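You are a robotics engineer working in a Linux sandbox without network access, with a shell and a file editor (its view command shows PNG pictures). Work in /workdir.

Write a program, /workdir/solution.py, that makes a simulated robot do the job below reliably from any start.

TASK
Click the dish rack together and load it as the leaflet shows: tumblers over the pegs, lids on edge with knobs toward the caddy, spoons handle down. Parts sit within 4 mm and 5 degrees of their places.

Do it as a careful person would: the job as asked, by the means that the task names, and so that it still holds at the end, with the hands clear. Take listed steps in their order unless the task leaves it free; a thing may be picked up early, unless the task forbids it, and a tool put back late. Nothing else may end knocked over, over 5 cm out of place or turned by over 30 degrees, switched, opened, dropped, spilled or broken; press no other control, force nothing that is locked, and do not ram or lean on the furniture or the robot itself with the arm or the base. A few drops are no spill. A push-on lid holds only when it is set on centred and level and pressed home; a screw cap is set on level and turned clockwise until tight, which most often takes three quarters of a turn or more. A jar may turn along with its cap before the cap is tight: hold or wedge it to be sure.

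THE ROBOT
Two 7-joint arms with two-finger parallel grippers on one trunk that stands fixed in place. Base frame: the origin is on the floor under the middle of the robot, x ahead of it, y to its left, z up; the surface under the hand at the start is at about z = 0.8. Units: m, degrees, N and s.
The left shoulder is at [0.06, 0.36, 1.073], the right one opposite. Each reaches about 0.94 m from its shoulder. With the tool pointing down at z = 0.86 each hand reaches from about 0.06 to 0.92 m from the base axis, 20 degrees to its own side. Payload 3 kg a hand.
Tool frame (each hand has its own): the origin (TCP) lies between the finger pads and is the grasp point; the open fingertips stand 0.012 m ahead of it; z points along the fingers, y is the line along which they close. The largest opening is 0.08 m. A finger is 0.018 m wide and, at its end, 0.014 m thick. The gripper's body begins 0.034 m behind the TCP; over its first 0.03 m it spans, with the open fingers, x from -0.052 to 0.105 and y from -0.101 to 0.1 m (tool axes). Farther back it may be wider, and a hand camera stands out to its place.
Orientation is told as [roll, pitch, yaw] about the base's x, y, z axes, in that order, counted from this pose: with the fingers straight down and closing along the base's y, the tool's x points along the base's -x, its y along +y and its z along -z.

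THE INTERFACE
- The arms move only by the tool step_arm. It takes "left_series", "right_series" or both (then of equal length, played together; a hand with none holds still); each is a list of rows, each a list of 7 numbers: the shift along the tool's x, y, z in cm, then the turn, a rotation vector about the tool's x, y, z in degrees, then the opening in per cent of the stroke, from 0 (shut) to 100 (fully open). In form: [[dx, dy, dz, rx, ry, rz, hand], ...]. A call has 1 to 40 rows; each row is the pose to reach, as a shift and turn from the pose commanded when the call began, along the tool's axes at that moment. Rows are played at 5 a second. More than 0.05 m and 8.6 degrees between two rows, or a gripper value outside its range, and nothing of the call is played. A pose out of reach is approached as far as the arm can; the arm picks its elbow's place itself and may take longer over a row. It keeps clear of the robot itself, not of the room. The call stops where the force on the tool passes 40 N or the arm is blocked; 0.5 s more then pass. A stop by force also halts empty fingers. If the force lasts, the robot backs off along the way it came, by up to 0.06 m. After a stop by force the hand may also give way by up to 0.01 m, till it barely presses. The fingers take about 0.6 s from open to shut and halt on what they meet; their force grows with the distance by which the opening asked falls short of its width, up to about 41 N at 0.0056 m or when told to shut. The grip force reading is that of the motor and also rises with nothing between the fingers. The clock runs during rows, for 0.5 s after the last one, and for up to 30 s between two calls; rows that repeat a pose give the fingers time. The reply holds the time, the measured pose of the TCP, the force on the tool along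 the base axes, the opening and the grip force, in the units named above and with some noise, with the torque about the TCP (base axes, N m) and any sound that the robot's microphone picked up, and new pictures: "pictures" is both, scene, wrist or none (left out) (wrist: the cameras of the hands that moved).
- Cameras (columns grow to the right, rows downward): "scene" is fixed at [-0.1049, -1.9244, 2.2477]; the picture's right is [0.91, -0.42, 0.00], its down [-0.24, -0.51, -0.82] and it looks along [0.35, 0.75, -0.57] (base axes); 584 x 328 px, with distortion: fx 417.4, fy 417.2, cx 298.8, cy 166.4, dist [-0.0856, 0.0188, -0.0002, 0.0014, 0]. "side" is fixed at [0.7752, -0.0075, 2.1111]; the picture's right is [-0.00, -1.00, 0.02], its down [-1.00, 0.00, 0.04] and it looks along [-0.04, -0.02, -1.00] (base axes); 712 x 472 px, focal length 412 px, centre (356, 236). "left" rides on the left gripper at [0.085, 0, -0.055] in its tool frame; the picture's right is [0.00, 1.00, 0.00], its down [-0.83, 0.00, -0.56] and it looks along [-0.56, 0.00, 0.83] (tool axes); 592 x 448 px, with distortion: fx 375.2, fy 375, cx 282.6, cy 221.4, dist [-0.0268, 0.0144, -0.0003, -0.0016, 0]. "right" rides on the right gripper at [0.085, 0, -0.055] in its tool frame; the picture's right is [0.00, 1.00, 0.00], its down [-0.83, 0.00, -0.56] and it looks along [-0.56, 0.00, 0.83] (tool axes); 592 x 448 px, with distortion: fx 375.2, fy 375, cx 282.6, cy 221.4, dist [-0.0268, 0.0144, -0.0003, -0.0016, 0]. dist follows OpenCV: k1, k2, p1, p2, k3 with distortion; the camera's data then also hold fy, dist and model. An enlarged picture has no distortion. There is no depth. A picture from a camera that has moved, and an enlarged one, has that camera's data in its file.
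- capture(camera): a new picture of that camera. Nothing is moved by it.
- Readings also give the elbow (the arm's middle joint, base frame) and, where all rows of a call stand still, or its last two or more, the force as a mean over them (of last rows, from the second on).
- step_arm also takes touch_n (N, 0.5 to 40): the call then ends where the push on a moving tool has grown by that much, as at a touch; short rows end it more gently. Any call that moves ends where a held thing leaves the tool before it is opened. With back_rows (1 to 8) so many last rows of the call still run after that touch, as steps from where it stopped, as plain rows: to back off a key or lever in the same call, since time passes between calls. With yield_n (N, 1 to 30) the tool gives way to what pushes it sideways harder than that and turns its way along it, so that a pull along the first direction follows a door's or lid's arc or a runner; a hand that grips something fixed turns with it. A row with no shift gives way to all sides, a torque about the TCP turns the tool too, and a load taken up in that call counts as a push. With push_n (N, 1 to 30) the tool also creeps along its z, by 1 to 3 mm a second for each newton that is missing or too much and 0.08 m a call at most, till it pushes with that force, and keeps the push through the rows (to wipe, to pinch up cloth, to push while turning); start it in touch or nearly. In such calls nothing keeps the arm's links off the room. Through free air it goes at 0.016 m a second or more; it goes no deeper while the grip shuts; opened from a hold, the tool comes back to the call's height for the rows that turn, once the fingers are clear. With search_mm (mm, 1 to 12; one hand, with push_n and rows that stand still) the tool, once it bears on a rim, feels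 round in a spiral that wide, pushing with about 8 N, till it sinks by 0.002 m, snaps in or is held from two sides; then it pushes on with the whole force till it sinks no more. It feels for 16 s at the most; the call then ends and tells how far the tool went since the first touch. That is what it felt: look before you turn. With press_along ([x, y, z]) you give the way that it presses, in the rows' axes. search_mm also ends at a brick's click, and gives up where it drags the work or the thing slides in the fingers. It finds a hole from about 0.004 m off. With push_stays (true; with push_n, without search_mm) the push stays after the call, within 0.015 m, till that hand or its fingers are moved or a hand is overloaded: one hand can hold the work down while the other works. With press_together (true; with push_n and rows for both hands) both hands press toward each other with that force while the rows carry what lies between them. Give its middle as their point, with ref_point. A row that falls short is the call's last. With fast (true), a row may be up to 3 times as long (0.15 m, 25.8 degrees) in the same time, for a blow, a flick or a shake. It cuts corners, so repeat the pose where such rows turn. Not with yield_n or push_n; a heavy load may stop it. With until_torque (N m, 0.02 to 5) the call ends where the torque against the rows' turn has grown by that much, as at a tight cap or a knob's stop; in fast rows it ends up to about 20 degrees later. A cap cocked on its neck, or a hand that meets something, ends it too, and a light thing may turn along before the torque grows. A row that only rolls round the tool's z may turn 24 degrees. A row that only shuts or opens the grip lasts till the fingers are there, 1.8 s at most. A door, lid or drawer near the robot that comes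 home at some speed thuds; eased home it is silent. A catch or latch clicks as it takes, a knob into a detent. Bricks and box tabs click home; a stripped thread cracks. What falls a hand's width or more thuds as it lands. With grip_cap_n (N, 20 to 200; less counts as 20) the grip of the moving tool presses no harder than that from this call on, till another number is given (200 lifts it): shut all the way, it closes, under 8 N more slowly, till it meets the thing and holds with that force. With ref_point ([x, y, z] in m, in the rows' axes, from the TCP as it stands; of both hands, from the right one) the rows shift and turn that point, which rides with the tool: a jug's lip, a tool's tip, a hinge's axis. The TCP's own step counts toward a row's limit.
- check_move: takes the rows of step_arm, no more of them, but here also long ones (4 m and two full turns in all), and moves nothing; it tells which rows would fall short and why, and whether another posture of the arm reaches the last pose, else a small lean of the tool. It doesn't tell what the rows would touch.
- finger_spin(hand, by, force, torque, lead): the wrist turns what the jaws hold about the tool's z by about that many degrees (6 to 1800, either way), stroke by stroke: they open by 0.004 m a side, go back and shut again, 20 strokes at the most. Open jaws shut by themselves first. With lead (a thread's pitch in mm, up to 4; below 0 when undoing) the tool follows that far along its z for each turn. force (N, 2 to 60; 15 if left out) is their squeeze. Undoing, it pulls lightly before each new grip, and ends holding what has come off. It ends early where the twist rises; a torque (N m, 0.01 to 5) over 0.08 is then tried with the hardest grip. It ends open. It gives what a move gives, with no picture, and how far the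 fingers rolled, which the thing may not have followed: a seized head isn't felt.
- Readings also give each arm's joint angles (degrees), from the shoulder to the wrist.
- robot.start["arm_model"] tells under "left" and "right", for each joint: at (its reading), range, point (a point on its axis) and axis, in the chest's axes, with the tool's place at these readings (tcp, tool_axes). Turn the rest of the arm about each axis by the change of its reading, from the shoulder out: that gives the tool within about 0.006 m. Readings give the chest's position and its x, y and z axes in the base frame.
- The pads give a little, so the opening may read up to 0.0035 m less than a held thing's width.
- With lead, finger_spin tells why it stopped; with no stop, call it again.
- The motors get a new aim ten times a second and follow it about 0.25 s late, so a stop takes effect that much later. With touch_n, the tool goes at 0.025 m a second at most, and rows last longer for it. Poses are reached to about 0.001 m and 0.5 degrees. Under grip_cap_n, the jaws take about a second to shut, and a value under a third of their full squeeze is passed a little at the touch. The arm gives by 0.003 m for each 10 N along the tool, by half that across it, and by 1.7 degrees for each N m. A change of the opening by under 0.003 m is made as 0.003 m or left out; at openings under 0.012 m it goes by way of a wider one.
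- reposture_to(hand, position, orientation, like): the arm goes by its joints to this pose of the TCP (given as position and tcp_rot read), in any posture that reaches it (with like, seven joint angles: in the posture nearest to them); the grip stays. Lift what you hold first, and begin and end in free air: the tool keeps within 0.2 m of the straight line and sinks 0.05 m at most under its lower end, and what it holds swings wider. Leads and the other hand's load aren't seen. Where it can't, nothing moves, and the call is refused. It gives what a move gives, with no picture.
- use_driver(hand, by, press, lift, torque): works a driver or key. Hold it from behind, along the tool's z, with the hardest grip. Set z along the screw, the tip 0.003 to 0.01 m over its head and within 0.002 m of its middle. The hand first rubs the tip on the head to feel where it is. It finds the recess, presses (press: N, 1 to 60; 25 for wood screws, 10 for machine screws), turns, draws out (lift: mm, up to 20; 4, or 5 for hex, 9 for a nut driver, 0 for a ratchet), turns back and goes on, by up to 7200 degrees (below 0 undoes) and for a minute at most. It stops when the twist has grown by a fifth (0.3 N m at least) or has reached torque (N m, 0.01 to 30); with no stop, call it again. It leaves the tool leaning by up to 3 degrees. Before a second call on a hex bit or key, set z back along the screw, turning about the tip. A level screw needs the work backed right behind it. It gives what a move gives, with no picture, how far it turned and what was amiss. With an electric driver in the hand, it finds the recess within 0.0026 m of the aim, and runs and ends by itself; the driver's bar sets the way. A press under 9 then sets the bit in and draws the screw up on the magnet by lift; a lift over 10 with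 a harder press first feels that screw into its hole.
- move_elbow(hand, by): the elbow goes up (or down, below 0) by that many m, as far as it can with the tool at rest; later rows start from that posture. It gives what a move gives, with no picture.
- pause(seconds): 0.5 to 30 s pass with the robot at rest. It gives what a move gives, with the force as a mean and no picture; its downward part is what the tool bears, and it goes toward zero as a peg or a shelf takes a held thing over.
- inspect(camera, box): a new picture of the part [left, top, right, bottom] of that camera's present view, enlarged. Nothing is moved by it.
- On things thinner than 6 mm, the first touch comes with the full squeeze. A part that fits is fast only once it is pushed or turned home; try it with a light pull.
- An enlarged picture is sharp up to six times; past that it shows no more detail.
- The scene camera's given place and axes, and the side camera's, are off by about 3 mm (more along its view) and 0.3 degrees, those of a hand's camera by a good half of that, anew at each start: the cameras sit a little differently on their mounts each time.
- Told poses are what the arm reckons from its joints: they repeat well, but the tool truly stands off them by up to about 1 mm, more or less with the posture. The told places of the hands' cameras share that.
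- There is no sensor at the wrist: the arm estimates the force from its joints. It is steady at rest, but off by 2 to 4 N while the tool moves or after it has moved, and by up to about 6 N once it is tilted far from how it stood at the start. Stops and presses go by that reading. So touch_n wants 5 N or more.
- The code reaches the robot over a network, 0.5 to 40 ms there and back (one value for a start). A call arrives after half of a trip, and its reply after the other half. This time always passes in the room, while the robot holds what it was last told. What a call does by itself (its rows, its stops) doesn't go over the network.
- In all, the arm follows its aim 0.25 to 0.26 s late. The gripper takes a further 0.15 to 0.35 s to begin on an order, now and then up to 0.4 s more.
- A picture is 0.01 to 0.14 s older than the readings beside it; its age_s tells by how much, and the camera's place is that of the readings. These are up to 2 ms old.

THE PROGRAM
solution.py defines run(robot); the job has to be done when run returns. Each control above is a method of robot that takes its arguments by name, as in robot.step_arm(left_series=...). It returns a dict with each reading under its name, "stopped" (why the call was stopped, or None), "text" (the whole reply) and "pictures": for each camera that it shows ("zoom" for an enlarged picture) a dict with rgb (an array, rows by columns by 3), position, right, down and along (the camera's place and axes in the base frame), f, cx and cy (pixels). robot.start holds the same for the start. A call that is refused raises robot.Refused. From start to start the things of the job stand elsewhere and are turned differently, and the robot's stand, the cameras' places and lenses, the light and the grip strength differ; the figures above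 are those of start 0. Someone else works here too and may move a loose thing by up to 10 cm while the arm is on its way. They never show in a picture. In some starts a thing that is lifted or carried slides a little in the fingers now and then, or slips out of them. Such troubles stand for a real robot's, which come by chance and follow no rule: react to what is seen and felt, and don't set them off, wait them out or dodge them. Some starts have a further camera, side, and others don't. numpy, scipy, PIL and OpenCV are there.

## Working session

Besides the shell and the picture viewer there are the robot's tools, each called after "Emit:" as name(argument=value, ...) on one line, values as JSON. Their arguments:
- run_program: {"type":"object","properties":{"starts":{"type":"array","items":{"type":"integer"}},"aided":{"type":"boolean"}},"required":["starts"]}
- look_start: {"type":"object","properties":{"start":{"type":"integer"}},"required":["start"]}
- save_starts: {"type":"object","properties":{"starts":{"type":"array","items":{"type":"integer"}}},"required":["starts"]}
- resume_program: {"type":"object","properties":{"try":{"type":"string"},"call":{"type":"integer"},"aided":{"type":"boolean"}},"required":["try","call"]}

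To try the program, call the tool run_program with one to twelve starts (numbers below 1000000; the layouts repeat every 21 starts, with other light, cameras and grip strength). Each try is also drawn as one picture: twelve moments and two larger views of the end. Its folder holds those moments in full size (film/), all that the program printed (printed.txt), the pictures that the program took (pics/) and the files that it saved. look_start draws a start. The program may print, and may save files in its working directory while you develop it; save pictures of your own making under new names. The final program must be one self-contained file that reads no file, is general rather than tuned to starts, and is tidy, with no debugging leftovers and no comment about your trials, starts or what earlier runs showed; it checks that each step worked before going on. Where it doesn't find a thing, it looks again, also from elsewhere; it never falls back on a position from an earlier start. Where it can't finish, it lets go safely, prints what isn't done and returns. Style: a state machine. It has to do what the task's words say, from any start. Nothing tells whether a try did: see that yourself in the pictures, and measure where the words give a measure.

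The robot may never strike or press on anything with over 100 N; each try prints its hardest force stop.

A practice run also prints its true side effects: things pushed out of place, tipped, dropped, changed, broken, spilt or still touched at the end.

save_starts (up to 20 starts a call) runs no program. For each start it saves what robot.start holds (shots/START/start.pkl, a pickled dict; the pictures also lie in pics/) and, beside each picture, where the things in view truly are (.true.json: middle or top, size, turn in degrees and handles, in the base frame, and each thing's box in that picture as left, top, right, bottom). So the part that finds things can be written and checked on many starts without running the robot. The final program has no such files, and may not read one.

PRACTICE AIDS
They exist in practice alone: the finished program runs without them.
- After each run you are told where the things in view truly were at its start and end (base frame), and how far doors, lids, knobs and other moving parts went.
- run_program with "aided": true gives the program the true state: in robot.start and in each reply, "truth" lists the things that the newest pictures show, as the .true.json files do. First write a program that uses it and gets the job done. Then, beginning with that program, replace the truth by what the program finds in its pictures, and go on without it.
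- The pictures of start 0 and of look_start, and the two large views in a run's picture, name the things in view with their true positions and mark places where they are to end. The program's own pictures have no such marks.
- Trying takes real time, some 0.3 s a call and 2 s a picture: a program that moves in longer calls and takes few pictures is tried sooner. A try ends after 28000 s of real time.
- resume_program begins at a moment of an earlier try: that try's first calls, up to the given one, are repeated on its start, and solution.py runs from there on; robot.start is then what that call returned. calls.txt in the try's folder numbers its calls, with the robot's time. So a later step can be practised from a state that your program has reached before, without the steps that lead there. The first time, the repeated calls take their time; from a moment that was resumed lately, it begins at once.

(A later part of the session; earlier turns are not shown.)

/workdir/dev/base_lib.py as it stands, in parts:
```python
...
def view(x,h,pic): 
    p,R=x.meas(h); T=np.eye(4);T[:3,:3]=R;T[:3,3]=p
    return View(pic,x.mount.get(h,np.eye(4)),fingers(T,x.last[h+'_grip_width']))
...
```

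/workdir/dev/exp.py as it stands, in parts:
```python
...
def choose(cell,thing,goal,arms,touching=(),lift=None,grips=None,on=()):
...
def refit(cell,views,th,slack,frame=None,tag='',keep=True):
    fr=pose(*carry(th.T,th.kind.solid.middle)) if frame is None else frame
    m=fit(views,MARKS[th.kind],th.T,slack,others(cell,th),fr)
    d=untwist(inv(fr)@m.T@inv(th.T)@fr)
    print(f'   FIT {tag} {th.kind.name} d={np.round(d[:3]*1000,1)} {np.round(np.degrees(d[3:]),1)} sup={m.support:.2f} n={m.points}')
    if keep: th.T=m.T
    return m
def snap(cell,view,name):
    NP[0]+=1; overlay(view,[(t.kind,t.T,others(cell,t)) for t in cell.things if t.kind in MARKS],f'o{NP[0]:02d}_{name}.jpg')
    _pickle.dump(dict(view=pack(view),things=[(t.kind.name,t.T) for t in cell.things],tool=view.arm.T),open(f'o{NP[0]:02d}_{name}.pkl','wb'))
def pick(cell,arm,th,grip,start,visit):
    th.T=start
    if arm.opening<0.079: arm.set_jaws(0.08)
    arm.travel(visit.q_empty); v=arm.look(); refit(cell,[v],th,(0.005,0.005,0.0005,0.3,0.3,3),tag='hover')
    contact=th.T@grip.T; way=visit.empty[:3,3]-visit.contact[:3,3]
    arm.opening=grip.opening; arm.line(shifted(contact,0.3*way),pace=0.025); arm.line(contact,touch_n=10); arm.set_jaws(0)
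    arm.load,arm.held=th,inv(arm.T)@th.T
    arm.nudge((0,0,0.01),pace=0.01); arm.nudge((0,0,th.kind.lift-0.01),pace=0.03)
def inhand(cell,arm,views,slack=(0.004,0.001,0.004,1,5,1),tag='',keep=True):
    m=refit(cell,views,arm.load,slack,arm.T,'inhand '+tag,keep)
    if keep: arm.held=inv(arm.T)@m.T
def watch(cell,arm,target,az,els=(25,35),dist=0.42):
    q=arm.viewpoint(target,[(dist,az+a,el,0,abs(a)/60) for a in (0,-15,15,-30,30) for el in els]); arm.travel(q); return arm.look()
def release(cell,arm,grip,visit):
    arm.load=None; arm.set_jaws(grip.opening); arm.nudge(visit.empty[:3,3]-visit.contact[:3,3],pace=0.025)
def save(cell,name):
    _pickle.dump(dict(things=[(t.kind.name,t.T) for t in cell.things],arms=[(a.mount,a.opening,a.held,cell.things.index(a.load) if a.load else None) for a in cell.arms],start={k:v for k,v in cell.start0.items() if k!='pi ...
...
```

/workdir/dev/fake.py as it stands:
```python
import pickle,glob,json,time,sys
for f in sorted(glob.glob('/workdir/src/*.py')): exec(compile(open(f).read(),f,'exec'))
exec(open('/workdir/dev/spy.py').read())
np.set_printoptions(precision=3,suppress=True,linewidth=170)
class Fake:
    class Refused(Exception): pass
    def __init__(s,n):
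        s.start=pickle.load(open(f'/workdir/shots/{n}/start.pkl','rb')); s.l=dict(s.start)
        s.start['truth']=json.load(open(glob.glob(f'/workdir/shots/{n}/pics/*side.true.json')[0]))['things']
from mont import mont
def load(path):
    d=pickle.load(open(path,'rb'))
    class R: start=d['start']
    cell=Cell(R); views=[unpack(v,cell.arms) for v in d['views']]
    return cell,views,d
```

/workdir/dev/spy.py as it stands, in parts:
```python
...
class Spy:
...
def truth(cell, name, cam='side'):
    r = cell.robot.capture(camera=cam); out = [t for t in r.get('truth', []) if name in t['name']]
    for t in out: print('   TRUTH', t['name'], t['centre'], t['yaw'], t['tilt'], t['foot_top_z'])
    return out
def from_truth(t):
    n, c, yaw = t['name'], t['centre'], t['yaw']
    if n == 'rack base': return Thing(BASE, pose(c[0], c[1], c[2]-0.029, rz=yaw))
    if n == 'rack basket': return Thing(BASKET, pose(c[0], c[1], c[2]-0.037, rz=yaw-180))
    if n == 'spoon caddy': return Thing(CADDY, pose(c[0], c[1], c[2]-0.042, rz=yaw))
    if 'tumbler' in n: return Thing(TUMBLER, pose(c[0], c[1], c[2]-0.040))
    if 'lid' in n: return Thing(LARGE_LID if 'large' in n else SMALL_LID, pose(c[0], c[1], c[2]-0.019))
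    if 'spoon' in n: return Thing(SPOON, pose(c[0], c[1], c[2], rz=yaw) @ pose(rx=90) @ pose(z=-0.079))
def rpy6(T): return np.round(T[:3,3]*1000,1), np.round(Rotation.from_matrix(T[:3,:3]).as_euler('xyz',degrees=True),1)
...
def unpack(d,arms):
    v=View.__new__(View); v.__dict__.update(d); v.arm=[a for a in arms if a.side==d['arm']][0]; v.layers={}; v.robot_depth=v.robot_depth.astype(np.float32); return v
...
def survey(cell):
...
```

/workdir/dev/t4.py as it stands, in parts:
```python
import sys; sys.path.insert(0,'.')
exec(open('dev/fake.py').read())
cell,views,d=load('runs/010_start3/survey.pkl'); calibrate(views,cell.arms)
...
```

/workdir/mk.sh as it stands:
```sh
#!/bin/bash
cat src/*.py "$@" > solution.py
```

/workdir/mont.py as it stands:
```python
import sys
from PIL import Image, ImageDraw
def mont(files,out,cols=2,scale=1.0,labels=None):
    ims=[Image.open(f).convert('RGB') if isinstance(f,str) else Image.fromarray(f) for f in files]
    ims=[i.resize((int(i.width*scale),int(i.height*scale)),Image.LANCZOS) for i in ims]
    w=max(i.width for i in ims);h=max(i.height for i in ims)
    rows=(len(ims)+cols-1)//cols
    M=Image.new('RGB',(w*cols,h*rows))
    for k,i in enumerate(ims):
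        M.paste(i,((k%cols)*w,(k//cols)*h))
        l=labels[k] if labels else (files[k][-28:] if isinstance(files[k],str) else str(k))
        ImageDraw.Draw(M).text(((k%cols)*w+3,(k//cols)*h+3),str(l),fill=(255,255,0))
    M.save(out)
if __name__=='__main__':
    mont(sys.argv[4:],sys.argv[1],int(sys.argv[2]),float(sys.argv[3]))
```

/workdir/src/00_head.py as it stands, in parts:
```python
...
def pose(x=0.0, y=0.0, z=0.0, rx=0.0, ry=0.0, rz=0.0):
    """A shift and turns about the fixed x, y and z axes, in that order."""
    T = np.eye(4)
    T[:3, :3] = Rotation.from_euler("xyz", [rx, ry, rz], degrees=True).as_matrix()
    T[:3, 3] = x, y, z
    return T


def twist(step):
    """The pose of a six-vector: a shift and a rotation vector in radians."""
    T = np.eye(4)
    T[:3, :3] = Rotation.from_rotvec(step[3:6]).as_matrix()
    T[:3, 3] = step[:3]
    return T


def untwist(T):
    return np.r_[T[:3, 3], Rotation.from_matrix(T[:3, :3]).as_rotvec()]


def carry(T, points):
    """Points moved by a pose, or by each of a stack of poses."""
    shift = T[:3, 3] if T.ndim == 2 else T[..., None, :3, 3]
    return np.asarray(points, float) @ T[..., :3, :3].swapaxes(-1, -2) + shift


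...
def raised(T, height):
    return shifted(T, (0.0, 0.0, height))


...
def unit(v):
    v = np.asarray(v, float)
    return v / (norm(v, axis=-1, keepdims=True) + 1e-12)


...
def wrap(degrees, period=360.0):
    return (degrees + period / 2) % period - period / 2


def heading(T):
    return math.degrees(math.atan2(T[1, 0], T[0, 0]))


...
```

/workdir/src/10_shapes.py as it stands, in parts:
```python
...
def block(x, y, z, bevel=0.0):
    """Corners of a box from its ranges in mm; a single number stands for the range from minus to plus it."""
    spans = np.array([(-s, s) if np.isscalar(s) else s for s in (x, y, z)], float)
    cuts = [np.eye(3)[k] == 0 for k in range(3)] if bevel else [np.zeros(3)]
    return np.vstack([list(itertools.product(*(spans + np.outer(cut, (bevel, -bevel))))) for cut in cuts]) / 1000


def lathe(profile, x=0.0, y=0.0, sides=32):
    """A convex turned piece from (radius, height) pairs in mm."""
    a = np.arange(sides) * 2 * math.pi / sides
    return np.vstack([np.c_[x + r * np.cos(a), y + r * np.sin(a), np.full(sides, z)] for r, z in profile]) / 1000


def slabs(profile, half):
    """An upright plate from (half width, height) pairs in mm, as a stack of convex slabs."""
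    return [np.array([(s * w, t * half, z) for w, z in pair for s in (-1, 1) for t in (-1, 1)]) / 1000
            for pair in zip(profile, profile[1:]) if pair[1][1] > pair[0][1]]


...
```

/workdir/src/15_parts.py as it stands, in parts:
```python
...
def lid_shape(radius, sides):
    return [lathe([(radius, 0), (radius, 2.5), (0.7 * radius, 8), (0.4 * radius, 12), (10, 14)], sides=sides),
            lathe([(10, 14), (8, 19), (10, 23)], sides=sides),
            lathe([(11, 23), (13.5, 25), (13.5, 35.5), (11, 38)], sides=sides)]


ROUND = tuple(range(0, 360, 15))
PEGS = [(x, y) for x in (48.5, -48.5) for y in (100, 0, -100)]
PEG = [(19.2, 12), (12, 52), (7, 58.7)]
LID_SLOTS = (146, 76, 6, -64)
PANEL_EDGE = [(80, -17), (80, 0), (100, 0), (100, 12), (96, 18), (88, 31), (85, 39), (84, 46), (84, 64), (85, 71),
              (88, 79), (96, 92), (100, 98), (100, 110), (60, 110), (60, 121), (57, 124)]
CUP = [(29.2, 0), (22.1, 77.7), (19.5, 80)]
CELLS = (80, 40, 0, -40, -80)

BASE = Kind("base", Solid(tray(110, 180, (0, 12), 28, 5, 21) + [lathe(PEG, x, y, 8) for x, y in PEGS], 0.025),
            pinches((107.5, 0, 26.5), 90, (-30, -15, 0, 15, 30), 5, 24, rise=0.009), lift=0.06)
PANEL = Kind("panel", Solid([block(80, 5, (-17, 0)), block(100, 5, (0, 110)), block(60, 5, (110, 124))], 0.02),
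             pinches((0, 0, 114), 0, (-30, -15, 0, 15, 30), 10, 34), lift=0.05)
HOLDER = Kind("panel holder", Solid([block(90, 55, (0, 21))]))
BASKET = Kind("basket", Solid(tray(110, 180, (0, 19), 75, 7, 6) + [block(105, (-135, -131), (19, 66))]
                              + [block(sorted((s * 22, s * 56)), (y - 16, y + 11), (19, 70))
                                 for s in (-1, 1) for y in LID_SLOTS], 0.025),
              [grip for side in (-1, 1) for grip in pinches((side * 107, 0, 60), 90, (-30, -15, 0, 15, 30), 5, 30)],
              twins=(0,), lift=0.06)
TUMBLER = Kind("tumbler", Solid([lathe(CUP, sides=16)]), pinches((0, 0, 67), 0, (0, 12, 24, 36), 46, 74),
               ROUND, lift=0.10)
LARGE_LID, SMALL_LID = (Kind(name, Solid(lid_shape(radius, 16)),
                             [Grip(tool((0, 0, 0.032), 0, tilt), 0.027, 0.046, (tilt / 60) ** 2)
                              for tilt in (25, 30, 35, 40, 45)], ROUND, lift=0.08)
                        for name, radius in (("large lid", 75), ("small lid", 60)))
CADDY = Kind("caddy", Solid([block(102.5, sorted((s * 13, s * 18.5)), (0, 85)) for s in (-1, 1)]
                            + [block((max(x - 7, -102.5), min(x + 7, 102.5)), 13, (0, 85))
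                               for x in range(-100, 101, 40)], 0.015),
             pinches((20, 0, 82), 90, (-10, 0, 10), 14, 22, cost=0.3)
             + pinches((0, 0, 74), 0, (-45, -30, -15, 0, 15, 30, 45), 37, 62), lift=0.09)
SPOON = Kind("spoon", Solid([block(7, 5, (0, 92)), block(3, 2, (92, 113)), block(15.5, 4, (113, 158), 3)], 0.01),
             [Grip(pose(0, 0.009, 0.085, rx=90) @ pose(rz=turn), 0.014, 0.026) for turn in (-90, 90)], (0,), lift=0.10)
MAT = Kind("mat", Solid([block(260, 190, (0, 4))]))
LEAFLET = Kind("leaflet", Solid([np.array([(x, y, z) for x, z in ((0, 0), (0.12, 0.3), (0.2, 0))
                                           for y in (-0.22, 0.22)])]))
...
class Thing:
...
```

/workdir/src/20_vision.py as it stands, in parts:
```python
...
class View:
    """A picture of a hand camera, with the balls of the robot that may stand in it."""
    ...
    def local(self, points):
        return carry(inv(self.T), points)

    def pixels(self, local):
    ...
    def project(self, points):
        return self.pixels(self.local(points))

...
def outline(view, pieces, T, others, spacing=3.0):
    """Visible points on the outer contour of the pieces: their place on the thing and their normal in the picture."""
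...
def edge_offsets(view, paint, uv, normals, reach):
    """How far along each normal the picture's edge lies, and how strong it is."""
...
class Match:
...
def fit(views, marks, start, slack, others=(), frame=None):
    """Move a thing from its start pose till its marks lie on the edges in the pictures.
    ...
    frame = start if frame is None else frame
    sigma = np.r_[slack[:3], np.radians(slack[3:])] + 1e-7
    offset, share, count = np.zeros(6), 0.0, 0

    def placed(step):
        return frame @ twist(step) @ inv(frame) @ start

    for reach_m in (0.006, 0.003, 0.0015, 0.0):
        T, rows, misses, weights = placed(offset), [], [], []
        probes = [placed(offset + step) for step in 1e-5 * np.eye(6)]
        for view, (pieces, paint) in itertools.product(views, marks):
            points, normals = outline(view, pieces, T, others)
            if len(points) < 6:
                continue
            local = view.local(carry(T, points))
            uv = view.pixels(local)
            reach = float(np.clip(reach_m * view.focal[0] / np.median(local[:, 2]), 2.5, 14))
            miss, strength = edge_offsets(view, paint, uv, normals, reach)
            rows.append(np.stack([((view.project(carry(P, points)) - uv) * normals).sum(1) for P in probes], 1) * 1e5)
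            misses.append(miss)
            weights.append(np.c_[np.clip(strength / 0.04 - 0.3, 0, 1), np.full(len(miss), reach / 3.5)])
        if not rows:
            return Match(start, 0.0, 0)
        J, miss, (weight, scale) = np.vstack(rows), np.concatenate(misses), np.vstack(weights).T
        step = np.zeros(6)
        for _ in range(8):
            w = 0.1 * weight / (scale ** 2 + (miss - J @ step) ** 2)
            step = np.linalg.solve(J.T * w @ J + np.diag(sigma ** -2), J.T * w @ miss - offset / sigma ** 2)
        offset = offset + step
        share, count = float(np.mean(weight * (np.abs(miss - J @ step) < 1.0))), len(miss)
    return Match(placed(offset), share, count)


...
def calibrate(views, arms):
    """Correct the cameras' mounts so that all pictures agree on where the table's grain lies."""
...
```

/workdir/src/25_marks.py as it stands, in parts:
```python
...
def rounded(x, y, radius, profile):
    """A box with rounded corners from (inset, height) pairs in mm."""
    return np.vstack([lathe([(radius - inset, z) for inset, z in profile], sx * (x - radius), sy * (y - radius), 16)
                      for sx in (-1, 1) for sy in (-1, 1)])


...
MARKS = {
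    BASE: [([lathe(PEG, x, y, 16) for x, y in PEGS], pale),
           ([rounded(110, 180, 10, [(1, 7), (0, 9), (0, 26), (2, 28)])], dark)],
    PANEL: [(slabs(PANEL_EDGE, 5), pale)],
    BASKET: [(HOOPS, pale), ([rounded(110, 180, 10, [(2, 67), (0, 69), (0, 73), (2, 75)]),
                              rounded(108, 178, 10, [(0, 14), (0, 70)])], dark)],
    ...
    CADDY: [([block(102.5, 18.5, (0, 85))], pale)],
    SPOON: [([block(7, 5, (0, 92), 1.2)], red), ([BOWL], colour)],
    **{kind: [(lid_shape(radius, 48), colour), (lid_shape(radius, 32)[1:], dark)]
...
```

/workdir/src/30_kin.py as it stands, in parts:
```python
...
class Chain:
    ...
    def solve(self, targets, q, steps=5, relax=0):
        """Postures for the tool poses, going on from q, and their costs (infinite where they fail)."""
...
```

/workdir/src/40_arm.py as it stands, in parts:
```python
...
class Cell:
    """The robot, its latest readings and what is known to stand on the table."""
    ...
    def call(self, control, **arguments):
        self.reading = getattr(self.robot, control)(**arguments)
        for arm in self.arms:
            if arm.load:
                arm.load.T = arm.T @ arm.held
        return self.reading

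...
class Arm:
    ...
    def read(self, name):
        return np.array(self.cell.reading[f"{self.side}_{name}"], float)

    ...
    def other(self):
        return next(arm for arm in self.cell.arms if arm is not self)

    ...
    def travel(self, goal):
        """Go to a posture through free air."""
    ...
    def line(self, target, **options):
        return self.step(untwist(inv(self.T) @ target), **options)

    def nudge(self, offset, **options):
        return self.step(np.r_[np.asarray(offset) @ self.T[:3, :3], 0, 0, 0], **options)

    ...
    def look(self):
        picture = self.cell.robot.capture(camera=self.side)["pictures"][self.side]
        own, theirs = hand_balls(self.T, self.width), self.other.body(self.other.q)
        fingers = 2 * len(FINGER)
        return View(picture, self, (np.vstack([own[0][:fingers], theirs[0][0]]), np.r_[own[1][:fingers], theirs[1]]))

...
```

View /workdir/v/a.png

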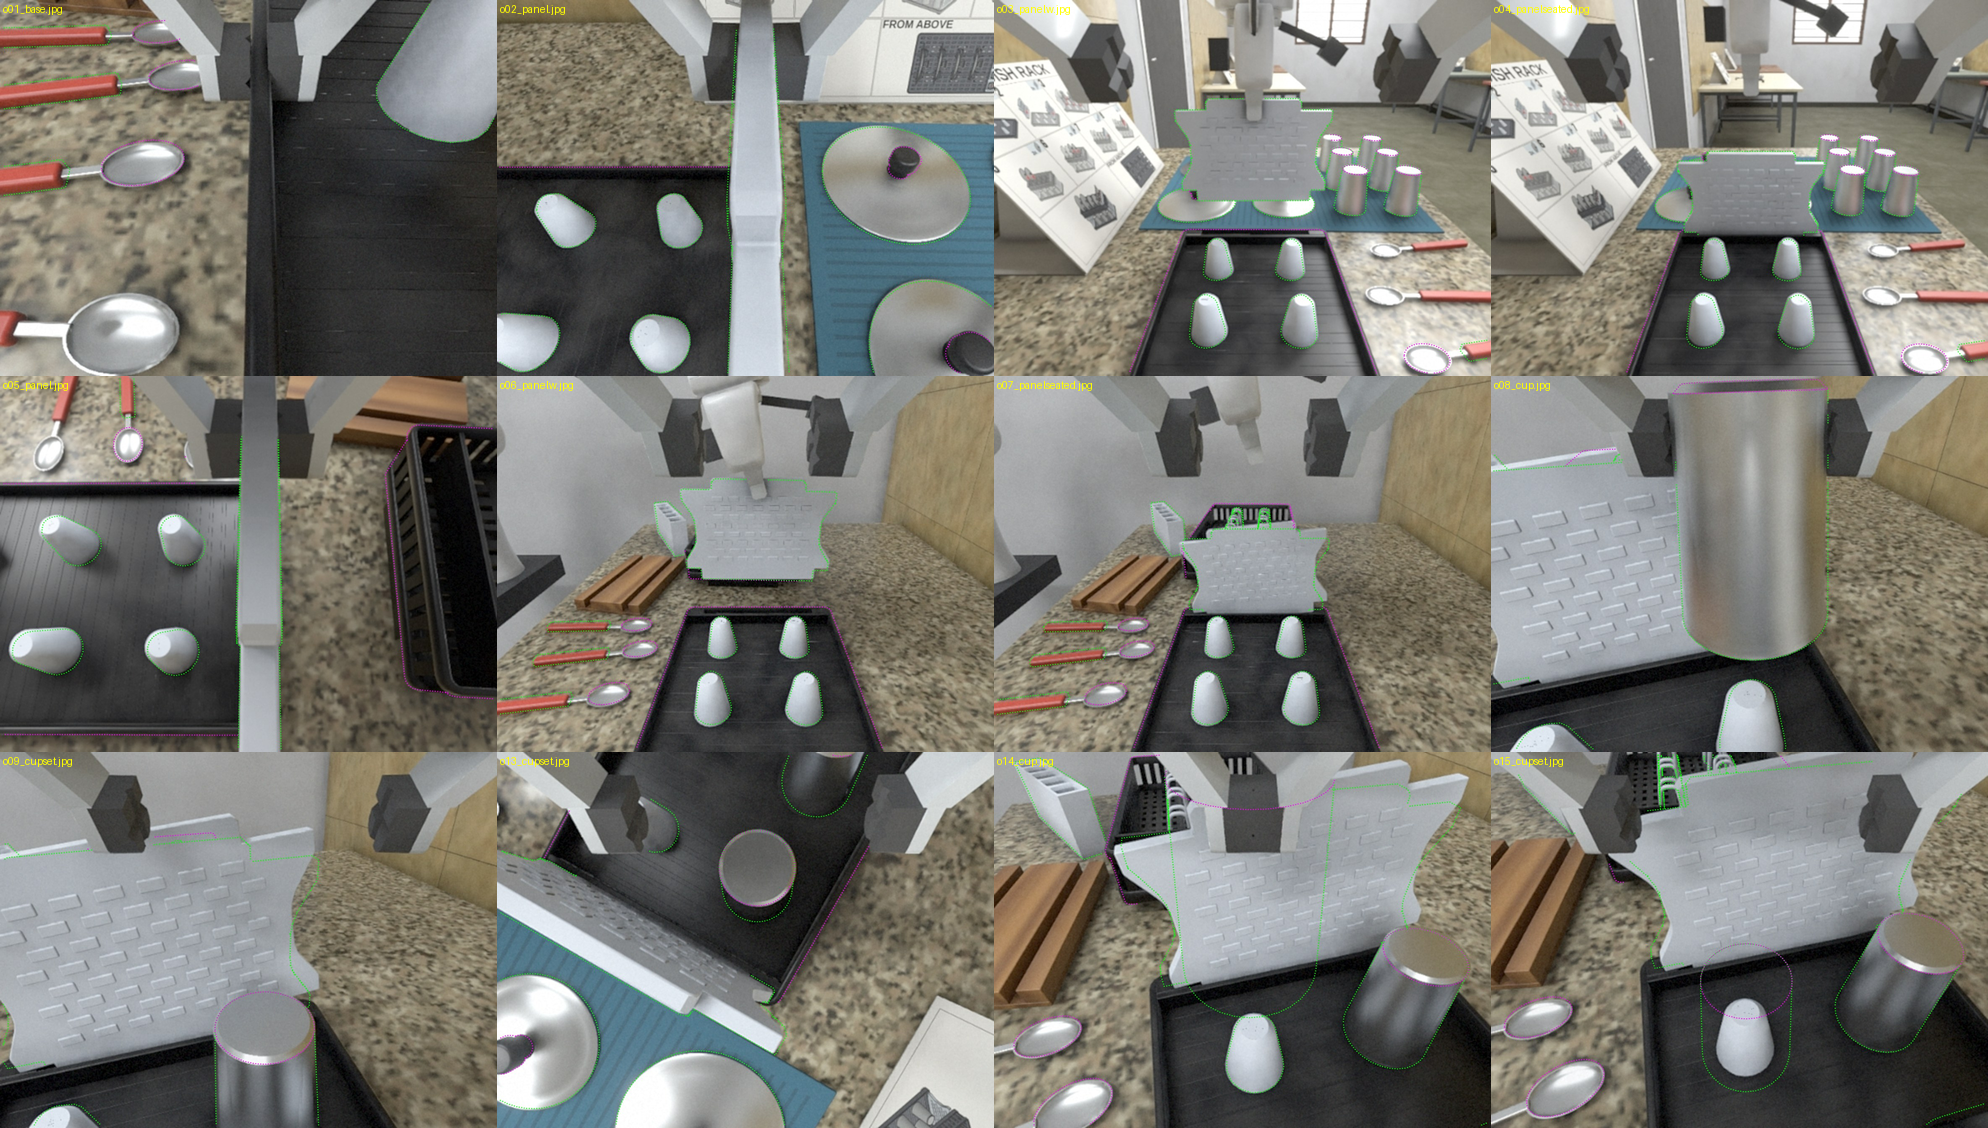

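```bash
cd /workdir && sed -n 148,158p runs/011_start3/calls.txt | cut -c1-220; cat > dev/shape.py <<'E'
import sys; sys.path.insert(0,'.')
exec(open('dev/fake.py').read())
class A0: mount=np.eye(4); side='x'
def e3(name):
    D=globals().setdefault('_E3',None) or pickle.load(open('E3.pkl','rb')); globals()['_E3']=D
    return View(D[name],A0,(np.zeros((0,3)),np.zeros(0)))
def opk(path):
    d=pickle.load(open(path,'rb')); a=type('A',(),dict(mount=d['view']['mount'],side=d['view']['arm']))
    kinds={k.name:k for k in globals().values() if isinstance(k,Kind)}
    return unpack(d['view'],[a]),[Thing(kinds[n],T) for n,T in d['things']],d['tool']
def sdist(view,pieces,T,uv):
    out=np.full(len(uv),1e3); eye=inv(view.T)@T
    for p in pieces:
        l=carry(eye,p)
        if l[:,2].min()<0.005: continue
        q=view.pixels(l)
        if (q.max(0)<uv.min(0)-9).any() or (q.min(0)>uv.max(0)+9).any(): continue
        h=q[cv2.convexHull(q.astype(np.float32),returnPoints=False).ravel()]; e=np.roll(h,-1,0)-h; n=unit(np.c_[e[:,1],-e[:,0]]); n*=np.sign(((h-q.mean(0))*n).sum(1))[:,None]
        out=np.minimum(out,(uv@n.T-(h*n).sum(1)).max(1))
    return out
def shapefit(make,p0,data,rounds=3,ps=2.0):
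    """data: [(view,T,others,slack)]"""
    names=list(p0); p=np.array([p0[k] for k in names],float); p00=p.copy(); X=np.zeros((len(data),6)); nm=len(make(**p0)); dil=np.zeros(nm)
    data=[(v,fit([v],make(**p0),T,np.array(s)*2,o).T,o,s,T) for v,T,o,s in data]
    for it in range(rounds):
        marks=make(**dict(zip(names,p))); obs=[]
        for k,(v,T,o,s,T0) in enumerate(data):
            for j,(pieces,paint) in enumerate(marks):
                P,n=outline(v,pieces,T@twist(X[k]),o)
                if len(P)<6: continue
                uv=v.project(carry(T@twist(X[k]),P)); off,st=edge_offsets(v,paint,uv,n,6 if it==0 else 3.5); ok=st>0.03
                if ok.sum()>3: obs.append((k,j,uv[ok]+off[ok,None]*n[ok]))
        def res(p,X,dil):
            m=make(**dict(zip(names,p))); return np.concatenate([sdist(data[k][0],m[j][0],data[k][1]@twist(X[k]),uv)-dil[j] for k,j,uv in obs])
        K=np.concatenate([np.full(len(uv),k) for k,j,uv in obs]); Jm=np.concatenate([np.full(len(uv),j) for k,j,uv in obs])
        for gn in range(2):
            r=res(p,X,dil); J=np.zeros((len(r),len(p)+nm+X.size))
            for i in range(len(p)): q=p.copy(); q[i]+=0.05; J[:,i]=(res(q,X,dil)-r)/0.05
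            for j in range(nm): J[:,len(p)+j]=-(Jm==j).astype(float)
            for i in range(6): Y=X.copy(); Y[:,i]+=5e-5; J[np.arange(len(r)),len(p)+nm+6*K+i]=(res(p,Y,dil)-r)/5e-5
            J[np.abs(r)>10]=0; J[:,:len(p)]=np.clip(J[:,:len(p)],-30,30)
            sig=np.r_[np.full(len(p),ps),np.full(nm,0.3),np.concatenate([np.r_[d[3][:3],np.radians(d[3][3:])] for d in data])+1e-7]
            cur=np.r_[p-p00,dil,np.concatenate([untwist(inv(d[4])@d[1]@twist(x)) for d,x in zip(data,X)])]; st=np.zeros(len(cur))
            for _ in range(6):
                w=0.3/(0.6**2+(r+J@st)**2); H=J.T*w@J+np.diag(sig**-2); st=np.linalg.solve(H,-J.T*w@r-cur/sig**2)
            p=p+st[:len(p)]; dil=dil+st[len(p):len(p)+nm]; X=X+st[len(p)+nm:].reshape(-1,6)
    sd=np.sqrt(np.diag(inv(H)))
    print(' '.join(f'{k}={a:.2f}±{s:.2f}' for k,a,s in zip(names,p,sd)),'dil',dil,'med',np.median(abs(r)).round(2),len(r))
    return dict(zip(names,p))
def surveys(kind,paths):
    out=[]
    for path in paths:
        cell,views,d=load(path); calibrate(views,cell.arms); things=[from_truth(t) for t in d['truth']]
        for th in things:
            if th.kind is kind: out+=[(v,th.T,[x for x in things if x is not th],(0.0008,0.0008,0.0005,0.1,0.1,0.4)) for v in views if len(outline(v,MARKS[kind][0][0],th.T,())[0])>25]
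    return out
E
cat > dev/t5.py <<'E'
exec(open('dev/shape.py').read())
S=['runs/010_start3/survey.pkl','runs/010_start6/survey.pkl']
sl=(0.0015,0.0015,0.001,0.2,0.2,0.5)
B=pose(0.798,-0.097,0.8,rz=16.8)
def base(r0,z0,r1,z1,r2,px,py,hx,hy,cr,zb,zt): return [([lathe([(r0,z0),(r1,z1),(r2,58.8)],i*px,j*py,16) for i in(-1,1) for j in(-1,0,1)],pale),([rounded(hx,hy,cr,[(2,zb),(0,zb+2),(0,zt-2),(2,zt)])],dark)]
shapefit(base,dict(r0=19.2,z0=13,r1=12,z1=53,r2=7,px=48.5,py=100,hx=110,hy=180,cr=10,zb=7,zt=29),surveys(BASE,S)+[(e3(n),B,[],sl) for n in 'baseA_0 baseA_1 baseA_2 baseB_0 baseB_1 baseB_2 baseC_0 baseC_1 baseD_0'.split()])
def cup(r0,r1,z1,r2): return [([lathe([(r0,0),(r1,z1),(r2,80)],sides=48)],colour),([lathe([(r1,z1),(r2,80)],sides=48)],colour)]
d=surveys(TUMBLER,S)
for n in ('08','10','12','16','18'):
    v,th,tl=opk(glob.glob(f'runs/011_start3/o{n}_cup.pkl')[0]); c=min([t for t in th if t.kind is TUMBLER],key=lambda t:norm(t.T[:3,3]-tl[:3,3])); print(rpy6(inv(c.T)@tl))
    T=pose(*(tl[:3,3]-(0,0,0.067))); d.append((v,T,[],(0.0007,0.0007,0.0005,0.5,0.5,0.1)))
shapefit(cup,dict(r0=29.2,r1=22.1,z1=77.7,r2=19.5),d)
E
time python3 dev/t5.py
```

```text
148 188.8 s reposture_to
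149 188.8 s capture
150 190.0 s step_arm
151 192.4 s step_arm
152 193.9 s step_arm
153 194.8 s step_arm
154 196.1 s step_arm
155 198.5 s reposture_to
156 200.2 s reposture_to
157 200.2 s capture
158 201.7 s step_arm
r0=19.22±0.03 z0=13.77±0.10 r1=12.28±0.04 z1=53.57±0.14 r2=8.28±0.11 px=48.15±0.04 py=100.26±0.07 hx=109.94±0.11 hy=180.28±0.13 cr=11.60±0.10 zb=7.41±0.12 zt=30.39±0.11 dil [ 0.06  -0.087] med 0.2 8068
(array([-2.6, -0.8, 66.8]), array([178.5,  26.1, 179.4]))
(array([-3.2, -0.7, 68.7]), array([179.7,  14.3, 179.8]))
(array([-0. ,  1. , 66.8]), array([179.8, -36.4,  -0. ]))
(array([ 0.2,  0.8, 67.1]), array([179.7, -12.3,   0.1]))
(array([-0.7, -0.3, 66.7]), array([179.1,  12.3, 179.8]))
r0=28.65±0.07 r1=21.88±0.05 z1=78.07±0.10 r2=20.14±0.17 dil [0.044 0.152] med 0.28 3437
real	0m17.090s
user	0m17.686s
sys	0m1.400s
```

```bash
cd /workdir && python3 - <<'E'
s=open('src/15_parts.py').read()
s=s.replace("for x in (48.5, -48.5)","for x in (48, -48)").replace("PEG = [(19.2, 12), (12, 52), (7, 58.7)]","PEG = [(19.2, 14), (12.3, 53.6), (8.3, 58.8)]")
s=s.replace("CUP = [(29.2, 0), (22.1, 77.7), (19.5, 80)]","CUP = [(28.8, 0), (22, 78), (20, 80)]").replace("(0, 12), 28, 5, 21)","(0, 14), 30, 5, 21)").replace("(107.5, 0, 26.5)","(107.5, 0, 28)")
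s=s.replace("(80, -17)","(80, -18)").replace("(-17, 0)","(-18, 0)")
open('src/15_parts.py','w').write(s)
s=open('src/25_marks.py').read()
s=s.replace("rounded(110, 180, 10, [(1, 7), (0, 9), (0, 26), (2, 28)])","rounded(110, 180, 12, [(2, 7.5), (0, 9.5), (0, 28.3), (2, 30.3)])")
open('src/25_marks.py','w').write(s)
s=open('src/20_vision.py').read()
s=s.replace('''        step = np.zeros(6)
        for _ in range(8):
            w = 0.1 * weight / (scale ** 2 + (miss - J @ step) ** 2)
            step = np.linalg.solve(J.T * w @ J + np.diag(sigma ** -2), J.T * w @ miss - offset / sigma ** 2)
        offset = offset + step
''','''        J = np.c_[J, np.repeat(np.eye(len(rows)), [len(row) for row in rows], 0)]
        stiffness = np.r_[sigma, swelling] ** -2
        pull = stiffness * np.r_[offset, np.zeros(len(rows))]
        step = np.zeros(J.shape[1])
        for _ in range(8):
            w = 0.1 * weight / (scale ** 2 + (miss - J @ step) ** 2)
            step = np.linalg.solve(J.T * w @ J + np.diag(stiffness), J.T * w @ miss - pull)
        offset = offset + step[:6]
''').replace("T, rows, misses, weights = placed(offset), [], [], []","T, rows, misses, weights, swelling = placed(offset), [], [], [], []")
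s=s.replace('''            reach = float(np.clip(reach_m * view.focal[0] / np.median(local[:, 2]), 2.5, 14))
''','''            zoom = view.focal[0] / np.median(local[:, 2])
            reach = float(np.clip(reach_m * zoom, 2.5, 14))
            swelling.append(0.2 + 0.0002 * zoom)
''')
open('src/20_vision.py','w').write(s)
E
cat > dev/t5.py <<'E'
exec(open('dev/shape.py').read())
S=['runs/010_start3/survey.pkl','runs/010_start6/survey.pkl']
sl=(0.0015,0.0015,0.001,0.2,0.2,0.5)
n=np.array([0.98498,-0.17267,0]); o=np.array([0.46956,0.19458,0.824])
def panel(t,w,a,b,c,d,top,tw,tab,sh): return [(slabs([(80,tab),(80,0),(w,0),(w,12),(a,18),(b,31),(c,39),(d,46),(d,64),(c,71),(b,79),(a,92),(w,98),(w,sh),(tw,sh),(tw,top-3),(tw-3,top)],t),pale)]
P=[Thing(PANEL,pose(*(o+n*k),rz=80.06)) for k in (0.005,0.075)]; H=Thing(HOLDER,pose(*(o+n*0.04-(0,0,0.024)),rz=80.06))
d=[(e3(k),P[i].T,[P[1-i],H],sl) for k in ('panA_0','panB_0','panA','panB') for i in (0,1)]
cell,views,_=load(S[0]); calibrate(views,cell.arms)
d+=[(views[k],P[i].T,[P[1-i],H],sl) for k in (0,3,4) for i in (0,1)]
for f in ('o02_panel','o03_panelw','o05_panel','o06_panelw'):
    v,th,tl=opk(f'runs/011_start3/{f}.pkl'); c=max([t for t in th if t.kind is PANEL],key=lambda t:t.T[2,3]); d.append((v,c.T,[],(0.0015,0.0015,0.0015,0.5,0.7,0.5)))
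shapefit(panel,dict(t=5,w=100,a=96,b=88,c=85,d=84,top=124,tw=60,tab=-18,sh=110),d)
def lid(R,dR,z0,z1,kr,kz0,kz1,kt,nr,nz): return lambda R0:[([lathe([(R0+dR,z0),(R0+dR,z1),(0.7*R0,8),(0.4*R0,12),(10,14)],sides=64)]+knob(kr,kz0,kz1,kt,nr,nz),colour),(knob(kr,kz0,kz1,kt,nr,nz),dark)]
def knob(kr,kz0,kz1,kt,nr,nz): return [lathe([(nr,nz),(8,19),(8,23)]),lathe([(kr-2,kz0-2),(kr,kz0),(kr,kz1),(kt,38)])]
for kind,R0,Ts in ((LARGE_LID,75,[(0.856,-0.430),(0.851,-0.615)]),(SMALL_LID,60,[(0.686,-0.431),(0.682,-0.596)])):
    d=surveys(kind,S)
    d+=[(e3(k),pose(*xy,0.804),[from_truth(t) for t in _['truth'] if norm(np.array(t['centre'][:2])-xy)>0.01],sl) for k in ('lidA_0','lidB_0','lidB_1','lidB_2') for xy in Ts]
    shapefit(lambda **k:lid(0,**k)(R0),dict(dR=0,z0=0,z1=2.5,kr=13.5,kz0=25,kz1=35.5,kt=11,nr=10,nz=14),d)
def spoon(w,t,L,b,z0): return [([block(w,t,(z0,L),b)],red)]
shapefit(spoon,dict(w=7,t=5,L=92,b=1.2,z0=0),surveys(SPOON,S)+[(e3(k),from_truth(t).T,[],sl) for k in ('spoonA_0','spoonB_0') for t in _['truth'] if 'spoon' in t['name'] and 'caddy' not in t['name']])
def caddy(x,y,z,x0,y0): return [([np.vstack([block(x,y,(z-0.1,z)),block(x0,y0,(0,0.1))])],pale)]
shapefit(caddy,dict(x=102.5,y=18.5,z=85,x0=102.5,y0=18.5),surveys(CADDY,S)+[(e3(k),pose(0.517,0.431,0.8,rz=-63),[],sl) for k in ('cadA_0','cadA_1','cadB_0','cadA','cadB')])
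E
time python3 dev/t5.py
```

```text
t=4.42±0.05 w=100.03±0.11 a=96.26±0.15 b=87.91±0.15 c=84.70±0.14 d=84.01±0.13 top=124.04±0.12 tw=59.97±0.09 tab=-17.84±0.37 sh=110.10±0.11 dil [0.103] med 0.14 4683
dR=-0.10±0.13 z0=3.94±0.19 z1=4.18±0.16 kr=13.36±0.08 kz0=26.06±0.19 kz1=35.53±0.31 kt=11.83±0.19 nr=10.69±0.12 nz=13.67±0.18 dil [ 0.019 -0.142] med 0.82 2539
dR=-0.06±0.12 z0=4.07±0.16 z1=4.26±0.13 kr=13.42±0.05 kz0=26.08±0.13 kz1=35.74±0.12 kt=12.04±0.10 nr=10.87±0.06 nz=13.50±0.14 dil [ 0.023 -0.193] med 0.12 2622
w=6.38±0.05 t=4.65±0.05 L=91.70±0.19 b=1.93±0.10 z0=0.17±0.20 dil [-0.285] med 0.19 1879
x=102.60±0.15 y=18.54±0.08 z=85.00±0.22 x0=102.60±0.16 y0=18.31±0.16 dil [0.066] med 0.08 2540
real	0m26.687s
user	0m28.631s
sys	0m2.025s
```

```bash
cd /workdir && python3 - <<'E'
s=open('src/15_parts.py').read()
a=s.index("    return [lathe([(radius, 0)"); b=s.index("ROUND =")
s=s[:a]+'''    return [lathe([(radius - 6, 0), (radius, 3.3), (radius, 4.3), (0.7 * radius, 9), (0.4 * radius, 12.5), (10, 14)],
                  sides=sides),
            lathe([(10.8, 13.5), (8, 19), (8, 24)], sides=sides),
            lathe([(11.4, 24), (13.4, 26), (13.4, 35.7), (12, 38)], sides=sides)]


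'''+s[b:]
s=s.replace("block(7, 5, (0, 92))","block(6.5, 5, (0, 92))").replace("0.014, 0.026)","0.013, 0.025)")
open('src/15_parts.py','w').write(s)
s=open('src/25_marks.py').read()
s=s.replace("slabs(PANEL_EDGE, 5)","slabs(PANEL_EDGE, 4.5)").replace("block(7, 5, (0, 92), 1.2)","block(6.4, 4.7, (0, 92), 1.9)")
open('src/25_marks.py','w').write(s)
E
cat >> dev/exp.py <<'E'
def register(cell,view,anchor):
    m=refit(cell,[view],anchor,(0.002,0.002,0.001,0.15,0.15,0.3),tag='reg',keep=False)
    view.told=anchor.T@inv(m.T)@view.told
def press(cell,arm,n=12,dz=0.002):
    total=0
    for k in range(n):
        r=arm.nudge((0,0,-dz),hold=1); total+=dz
        if r['stopped']: total=0
        if 'snap' in r['text'] or r['stopped']: break
    return total
E
cat > dev/e8.py <<'E'
def run(robot):
    cell=Cell(Spy(robot,quiet=True)); L,R=cell.arms; cell.start0=robot.start
    views=survey(cell); calibrate(views,cell.arms); R.travel(R.home)
    cell.things=[from_truth(t) for t in robot.start['truth']]
    n=np.array([0.98498,-0.17267,0]); o=np.array([0.46956,0.19458,0.824])
    cell.things+=[Thing(PANEL,pose(*(o+n*k),rz=80.06)) for k in (0.005,0.075)]+[Thing(HOLDER,pose(*(o+n*0.04-(0,0,0.024)),rz=80.06)),Thing(LEAFLET,pose(0.96,-0.51,0.8))]
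    of=lambda k:[t for t in cell.things if t.kind is k]
    base=of(BASE)[0]
    arm,grip,start,va,end,vb=choose(cell,base,pose(0.745,-0.115,0.8),[R])
    pick(cell,arm,base,grip,start,va); arm.travel(vb.q_loaded)
    arm.line(raised(end@grip.T,0.01)); arm.nudge((0,0,-0.01),pace=0.005); release(cell,arm,grip,vb); base.T=end
    v=watch(cell,R,base.T[:3,3],20,(60,70),0.36); refit(cell,[v],base,(0.005,0.005,0,0,0,3))
    if abs(wrap(heading(base.T)))>90: base.T=base.T@pose(rz=180)
    for panel,s,arm in zip(of(PANEL),(-1,1),(R,L)):
        arm.other.travel(arm.other.home)
        arm,grip,start,va,end,vb=choose(cell,panel,base.T@pose(0,s*0.1695,0.032),[arm],[base],0.07,on=of(HOLDER))
        pick(cell,arm,panel,grip,start,va); arm.travel(vb.q_loaded); arm.line(raised(end@inv(arm.held),0.03)); v=arm.look()
        w=watch(cell,arm.other,end[:3,3]+(0,0,0.04),90*s,(40,50),0.36)
        register(cell,v,base); register(cell,w,base)
        sl=(0.004,0.0015,0.004,1,5,1)
        inhand(cell,arm,[v],sl,tag='own',keep=False); inhand(cell,arm,[w],sl,tag='watch',keep=False); inhand(cell,arm,[v,w],sl)
        snap(cell,v,'panel'); snap(cell,w,'panelw')
        contact=end@inv(arm.held); print('contact',rpy6(contact)[0]); cell.robot.quiet=False
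        arm.line(raised(contact,0.022)); arm.line(raised(contact,-0.004),touch_n=8); total=press(cell,arm)
        arm.nudge((0,0,total*0.7)); cell.robot.quiet=True; release(cell,arm,grip,vb); panel.T=end
        w=arm.other.look(); register(cell,w,base); refit(cell,[w],panel,(0.003,0.003,0.004,2,2,2),keep=False); snap(cell,w,'panelseated')
    R.travel(R.home); L.travel(L.home); save(cell,'a')
    bk=of(BASKET)[0]
    arm,grip,start,va,end,vb=choose(cell,bk,base.T@pose(z=0.142),[L],of(PANEL))
    cell.robot.quiet=False
    pick(cell,arm,bk,grip,start,va); cell.call('pause',seconds=0.6); v=arm.look(); inhand(cell,arm,[v],(0.003,0.003,0.003,6,3,2)); snap(cell,v,'basket'); truth(cell,'basket')
    arm.travel(vb.q_loaded); v=arm.look(); inhand(cell,arm,[v],(0.003,0.003,0.003,6,3,2)); snap(cell,v,'basket'); truth(cell,'basket'); save(cell,'b')
    w=watch(cell,R,end[:3,3]+(0,-0.17,0.04),70,(0,-5),0.25); snap(cell,w,'under')
    w=watch(cell,R,end[:3,3]+(0,-0.1,0.05),60,(40,50),0.40); snap(cell,w,'basketw')
E
./mk.sh dev/spy.py dev/exp.py dev/e8.py; python3 -c "import solution"
```

```text
(no output)
```

Emit:
run_program(starts=[3], aided=true)

```text
start 3: the program ran to its end; ended at 143 s after 114 calls; force stops 0; side effects: drain basket is still touched; picture: runs/012_start3/film.png
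truly, at the start (base frame, m): rack base middle [0.797, -0.098, 0.829], turned -163.0 degrees; small tumbler middle [0.467, -0.405, 0.844], turned -91.0 degrees; small tumbler middle [0.464, -0.51, 0.844], turned -91.0 degrees; small tumbler middle [0.461, -0.615, 0.844], turned -91.0 degrees; small tumbler middle [0.562, -0.408, 0.844], turned -91.0 degrees; small tumbler middle [0.559, -0.513, 0.844], turned -91.0 degrees; small tumbler middle [0.556, -0.618, 0.844], turned -91.0 degrees; rack basket middle [0.726, 0.358, 0.837], turned 177.0 degrees; large washed lid middle [0.856, -0.43, 0.823], turned -91.0 degrees; large washed lid middle [0.851, -0.615, 0.823], turned -91.0 degrees; small washed lid middle [0.686, -0.431, 0.823], turned -91.0 degrees; small washed lid middle [0.682, -0.596, 0.823], turned -91.0 degrees; spoon caddy middle [0.517, 0.431, 0.842], turned -63.0 degrees; red-handled spoon middle [0.5, 0.044, 0.805], turned 92.0 degrees; red-handled spoon middle [0.526, -0.021, 0.805], turned 100.0 degrees; red-handled spoon middle [0.516, -0.099, 0.805], turned 99.0 degrees
truly, at the end (base frame, m): rack base middle [0.745, -0.116, 0.829], turned 180.0 degrees; small tumbler middle [0.467, -0.405, 0.844], turned -91.0 degrees; small tumbler middle [0.464, -0.51, 0.844], turned -91.0 degrees; small tumbler middle [0.461, -0.615, 0.844], turned -91.0 degrees; small tumbler middle [0.562, -0.408, 0.844], turned -91.0 degrees; small tumbler middle [0.559, -0.513, 0.844], turned -91.0 degrees; small tumbler middle [0.556, -0.618, 0.844], turned -91.0 degrees; rack basket middle [0.746, -0.115, 1.038], turned 180.0 degrees; large washed lid middle [0.856, -0.43, 0.823], turned -91.0 degrees; large washed lid middle [0.851, -0.615, 0.823], turned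 -91.0 degrees; small washed lid middle [0.686, -0.431, 0.823], turned -91.0 degrees; small washed lid middle [0.682, -0.596, 0.823], turned -91.0 degrees; spoon caddy middle [0.517, 0.431, 0.842], turned -63.0 degrees; red-handled spoon middle [0.5, 0.044, 0.805], turned 92.0 degrees; red-handled spoon middle [0.526, -0.021, 0.805], turned 100.0 degrees; red-handled spoon middle [0.516, -0.099, 0.805], turned 99.0 degrees
55, 0.0524, 0.947] r=[0.3, 15.0, 179.9] F=[-0.7, -0.8, 6.9] w=0.0101
#84 t=106.0 l step p=[0.7456, 0.0523, 0.947] r=[0.3, 15.0, 179.9] F=[-1.3, -0.6, 10.0] w=0.0101
#85 t=106.9 l step p=[0.7457, 0.052, 0.9469] r=[0.2, 14.9, 179.8] F=[-1.4, 0.0, 12.0] w=0.0101
#86 t=107.8 l step p=[0.7456, 0.052, 0.9468] r=[0.2, 15.0, 179.8] F=[0.2, -0.1, 14.4] w=0.0101
#87 t=108.7 l step p=[0.7456, 0.052, 0.9468] r=[0.2, 15.0, 179.8] F=[-0.1, -0.1, 15.9] w=0.0101
#88 t=109.6 l step p=[0.7456, 0.0519, 0.9467] r=[0.3, 15.0, 179.8] F=[-0.8, 0.3, 18.7] w=0.0101
#89 t=110.5 l step p=[0.7453, 0.0518, 0.946] r=[0.2, 15.0, 179.8] F=[-4.3, 1.7, 20.9] w=0.0101 heard: snap
#90 t=111.3 l step p=[0.7453, 0.0518, 0.946] r=[0.2, 15.0, 179.8] F=[-2.0, 0.2, 4.7] w=0.0101
   FIT reg base d=[-1.  -1.8 -0.2] [-0. -0. -0.] sup=0.96 n=319
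   FIT  panel d=[-0.2 -1.1 -0.5] [-0.4 -0.  -0.2] sup=0.97 n=203
SAVED a after call 95
CHOOSE basket 2.05 left 3
#96 t=123.5 l step p=[0.4013, 0.3599, 1.2488] r=[0.2, -10.0, -0.2] F=[1.5, 0.2, 0.6] w=0.0797
#97 t=126.8 l repo p=[0.6191, 0.3636, 0.9597] r=[0.0, -15.1, -92.9] F=[0.0, -0.5, 1.4] w=0.0797 dq=0
   FIT hover basket d=[-0.8  0.4 -0.4] [ 0.1 -0.1 -0.1] sup=0.90 n=1015
#99 t=128.6 l step p=[0.6181, 0.3638, 0.8894] r=[0.1, -14.7, -92.9] F=[-0.3, 0.3, 0.1] w=0.0295
#100 t=130.3 l step p=[0.6184, 0.3637, 0.8593] r=[0.0, -14.7, -93.4] F=[0.8, 0.4, 1.8] w=0.0295
#101 t=131.4 l step p=[0.6186, 0.3647, 0.8602] r=[0.0, -15.0, -93.3] F=[1.4, 0.6, 1.1] w=0.005
#102 t=132.1 l step p=[0.6179, 0.3642, 0.8688] r=[-0.8, -14.9, -93.2] F=[0.9, 0.2, -4.1] w=0.005
#103 t=133.0 l step p=[0.617, 0.3645, 0.9195] r=[-0.3, -15.0, -93.3] F=[1.8, 0.7, -2.8] w=0.005
#104 t=134.1 l paus p=[0.6171, 0.3644, 0.9196] r=[-0.3, -15.0, -93.3] F=[1.5, 0.4, -3.0] w=0.005 T=[0.02, 0.58, -0.22]
   FIT inhand  basket d=[-0.1 -0.2 -0.6] [ 0.8 -0.   0.2] sup=0.89 n=730
   TRUTH rack basket [0.724, 0.357, 0.896] 176.0 1 [0.857, 0.935]
#107 t=135.6 l repo p=[0.6171, 0.3642, 1.0402] r=[-0.5, -15.1, -93.1] F=[1.3, 0.3, -3.6] w=0.005 dq=1
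#108 t=137.4 l repo p=[0.6383, -0.1147, 1.0614] r=[0.0, -15.0, -90.2] F=[1.1, 0.2, -3.2] w=0.005 dq=1
   FIT inhand  basket d=[-0.1  0.3  0.2] [ 0. -0.  0.] sup=0.88 n=729
   TRUTH rack basket [0.746, -0.116, 1.039] 180.0 0 [1.001, 1.077]
SAVED b after call 110
#111 t=141.3 r repo p=[0.6934, -0.4327, 1.0217] r=[-0.2, -55.9, 70.0] F=[-0.7, 1.2, -0.8] w=0.0341 dq=1
#113 t=143.3 r repo p=[0.642, -0.3967, 1.2198] r=[-0.2, -15.9, 60.0] F=[-0.6, 0.1, 0.0] w=0.0341 dq=5
```

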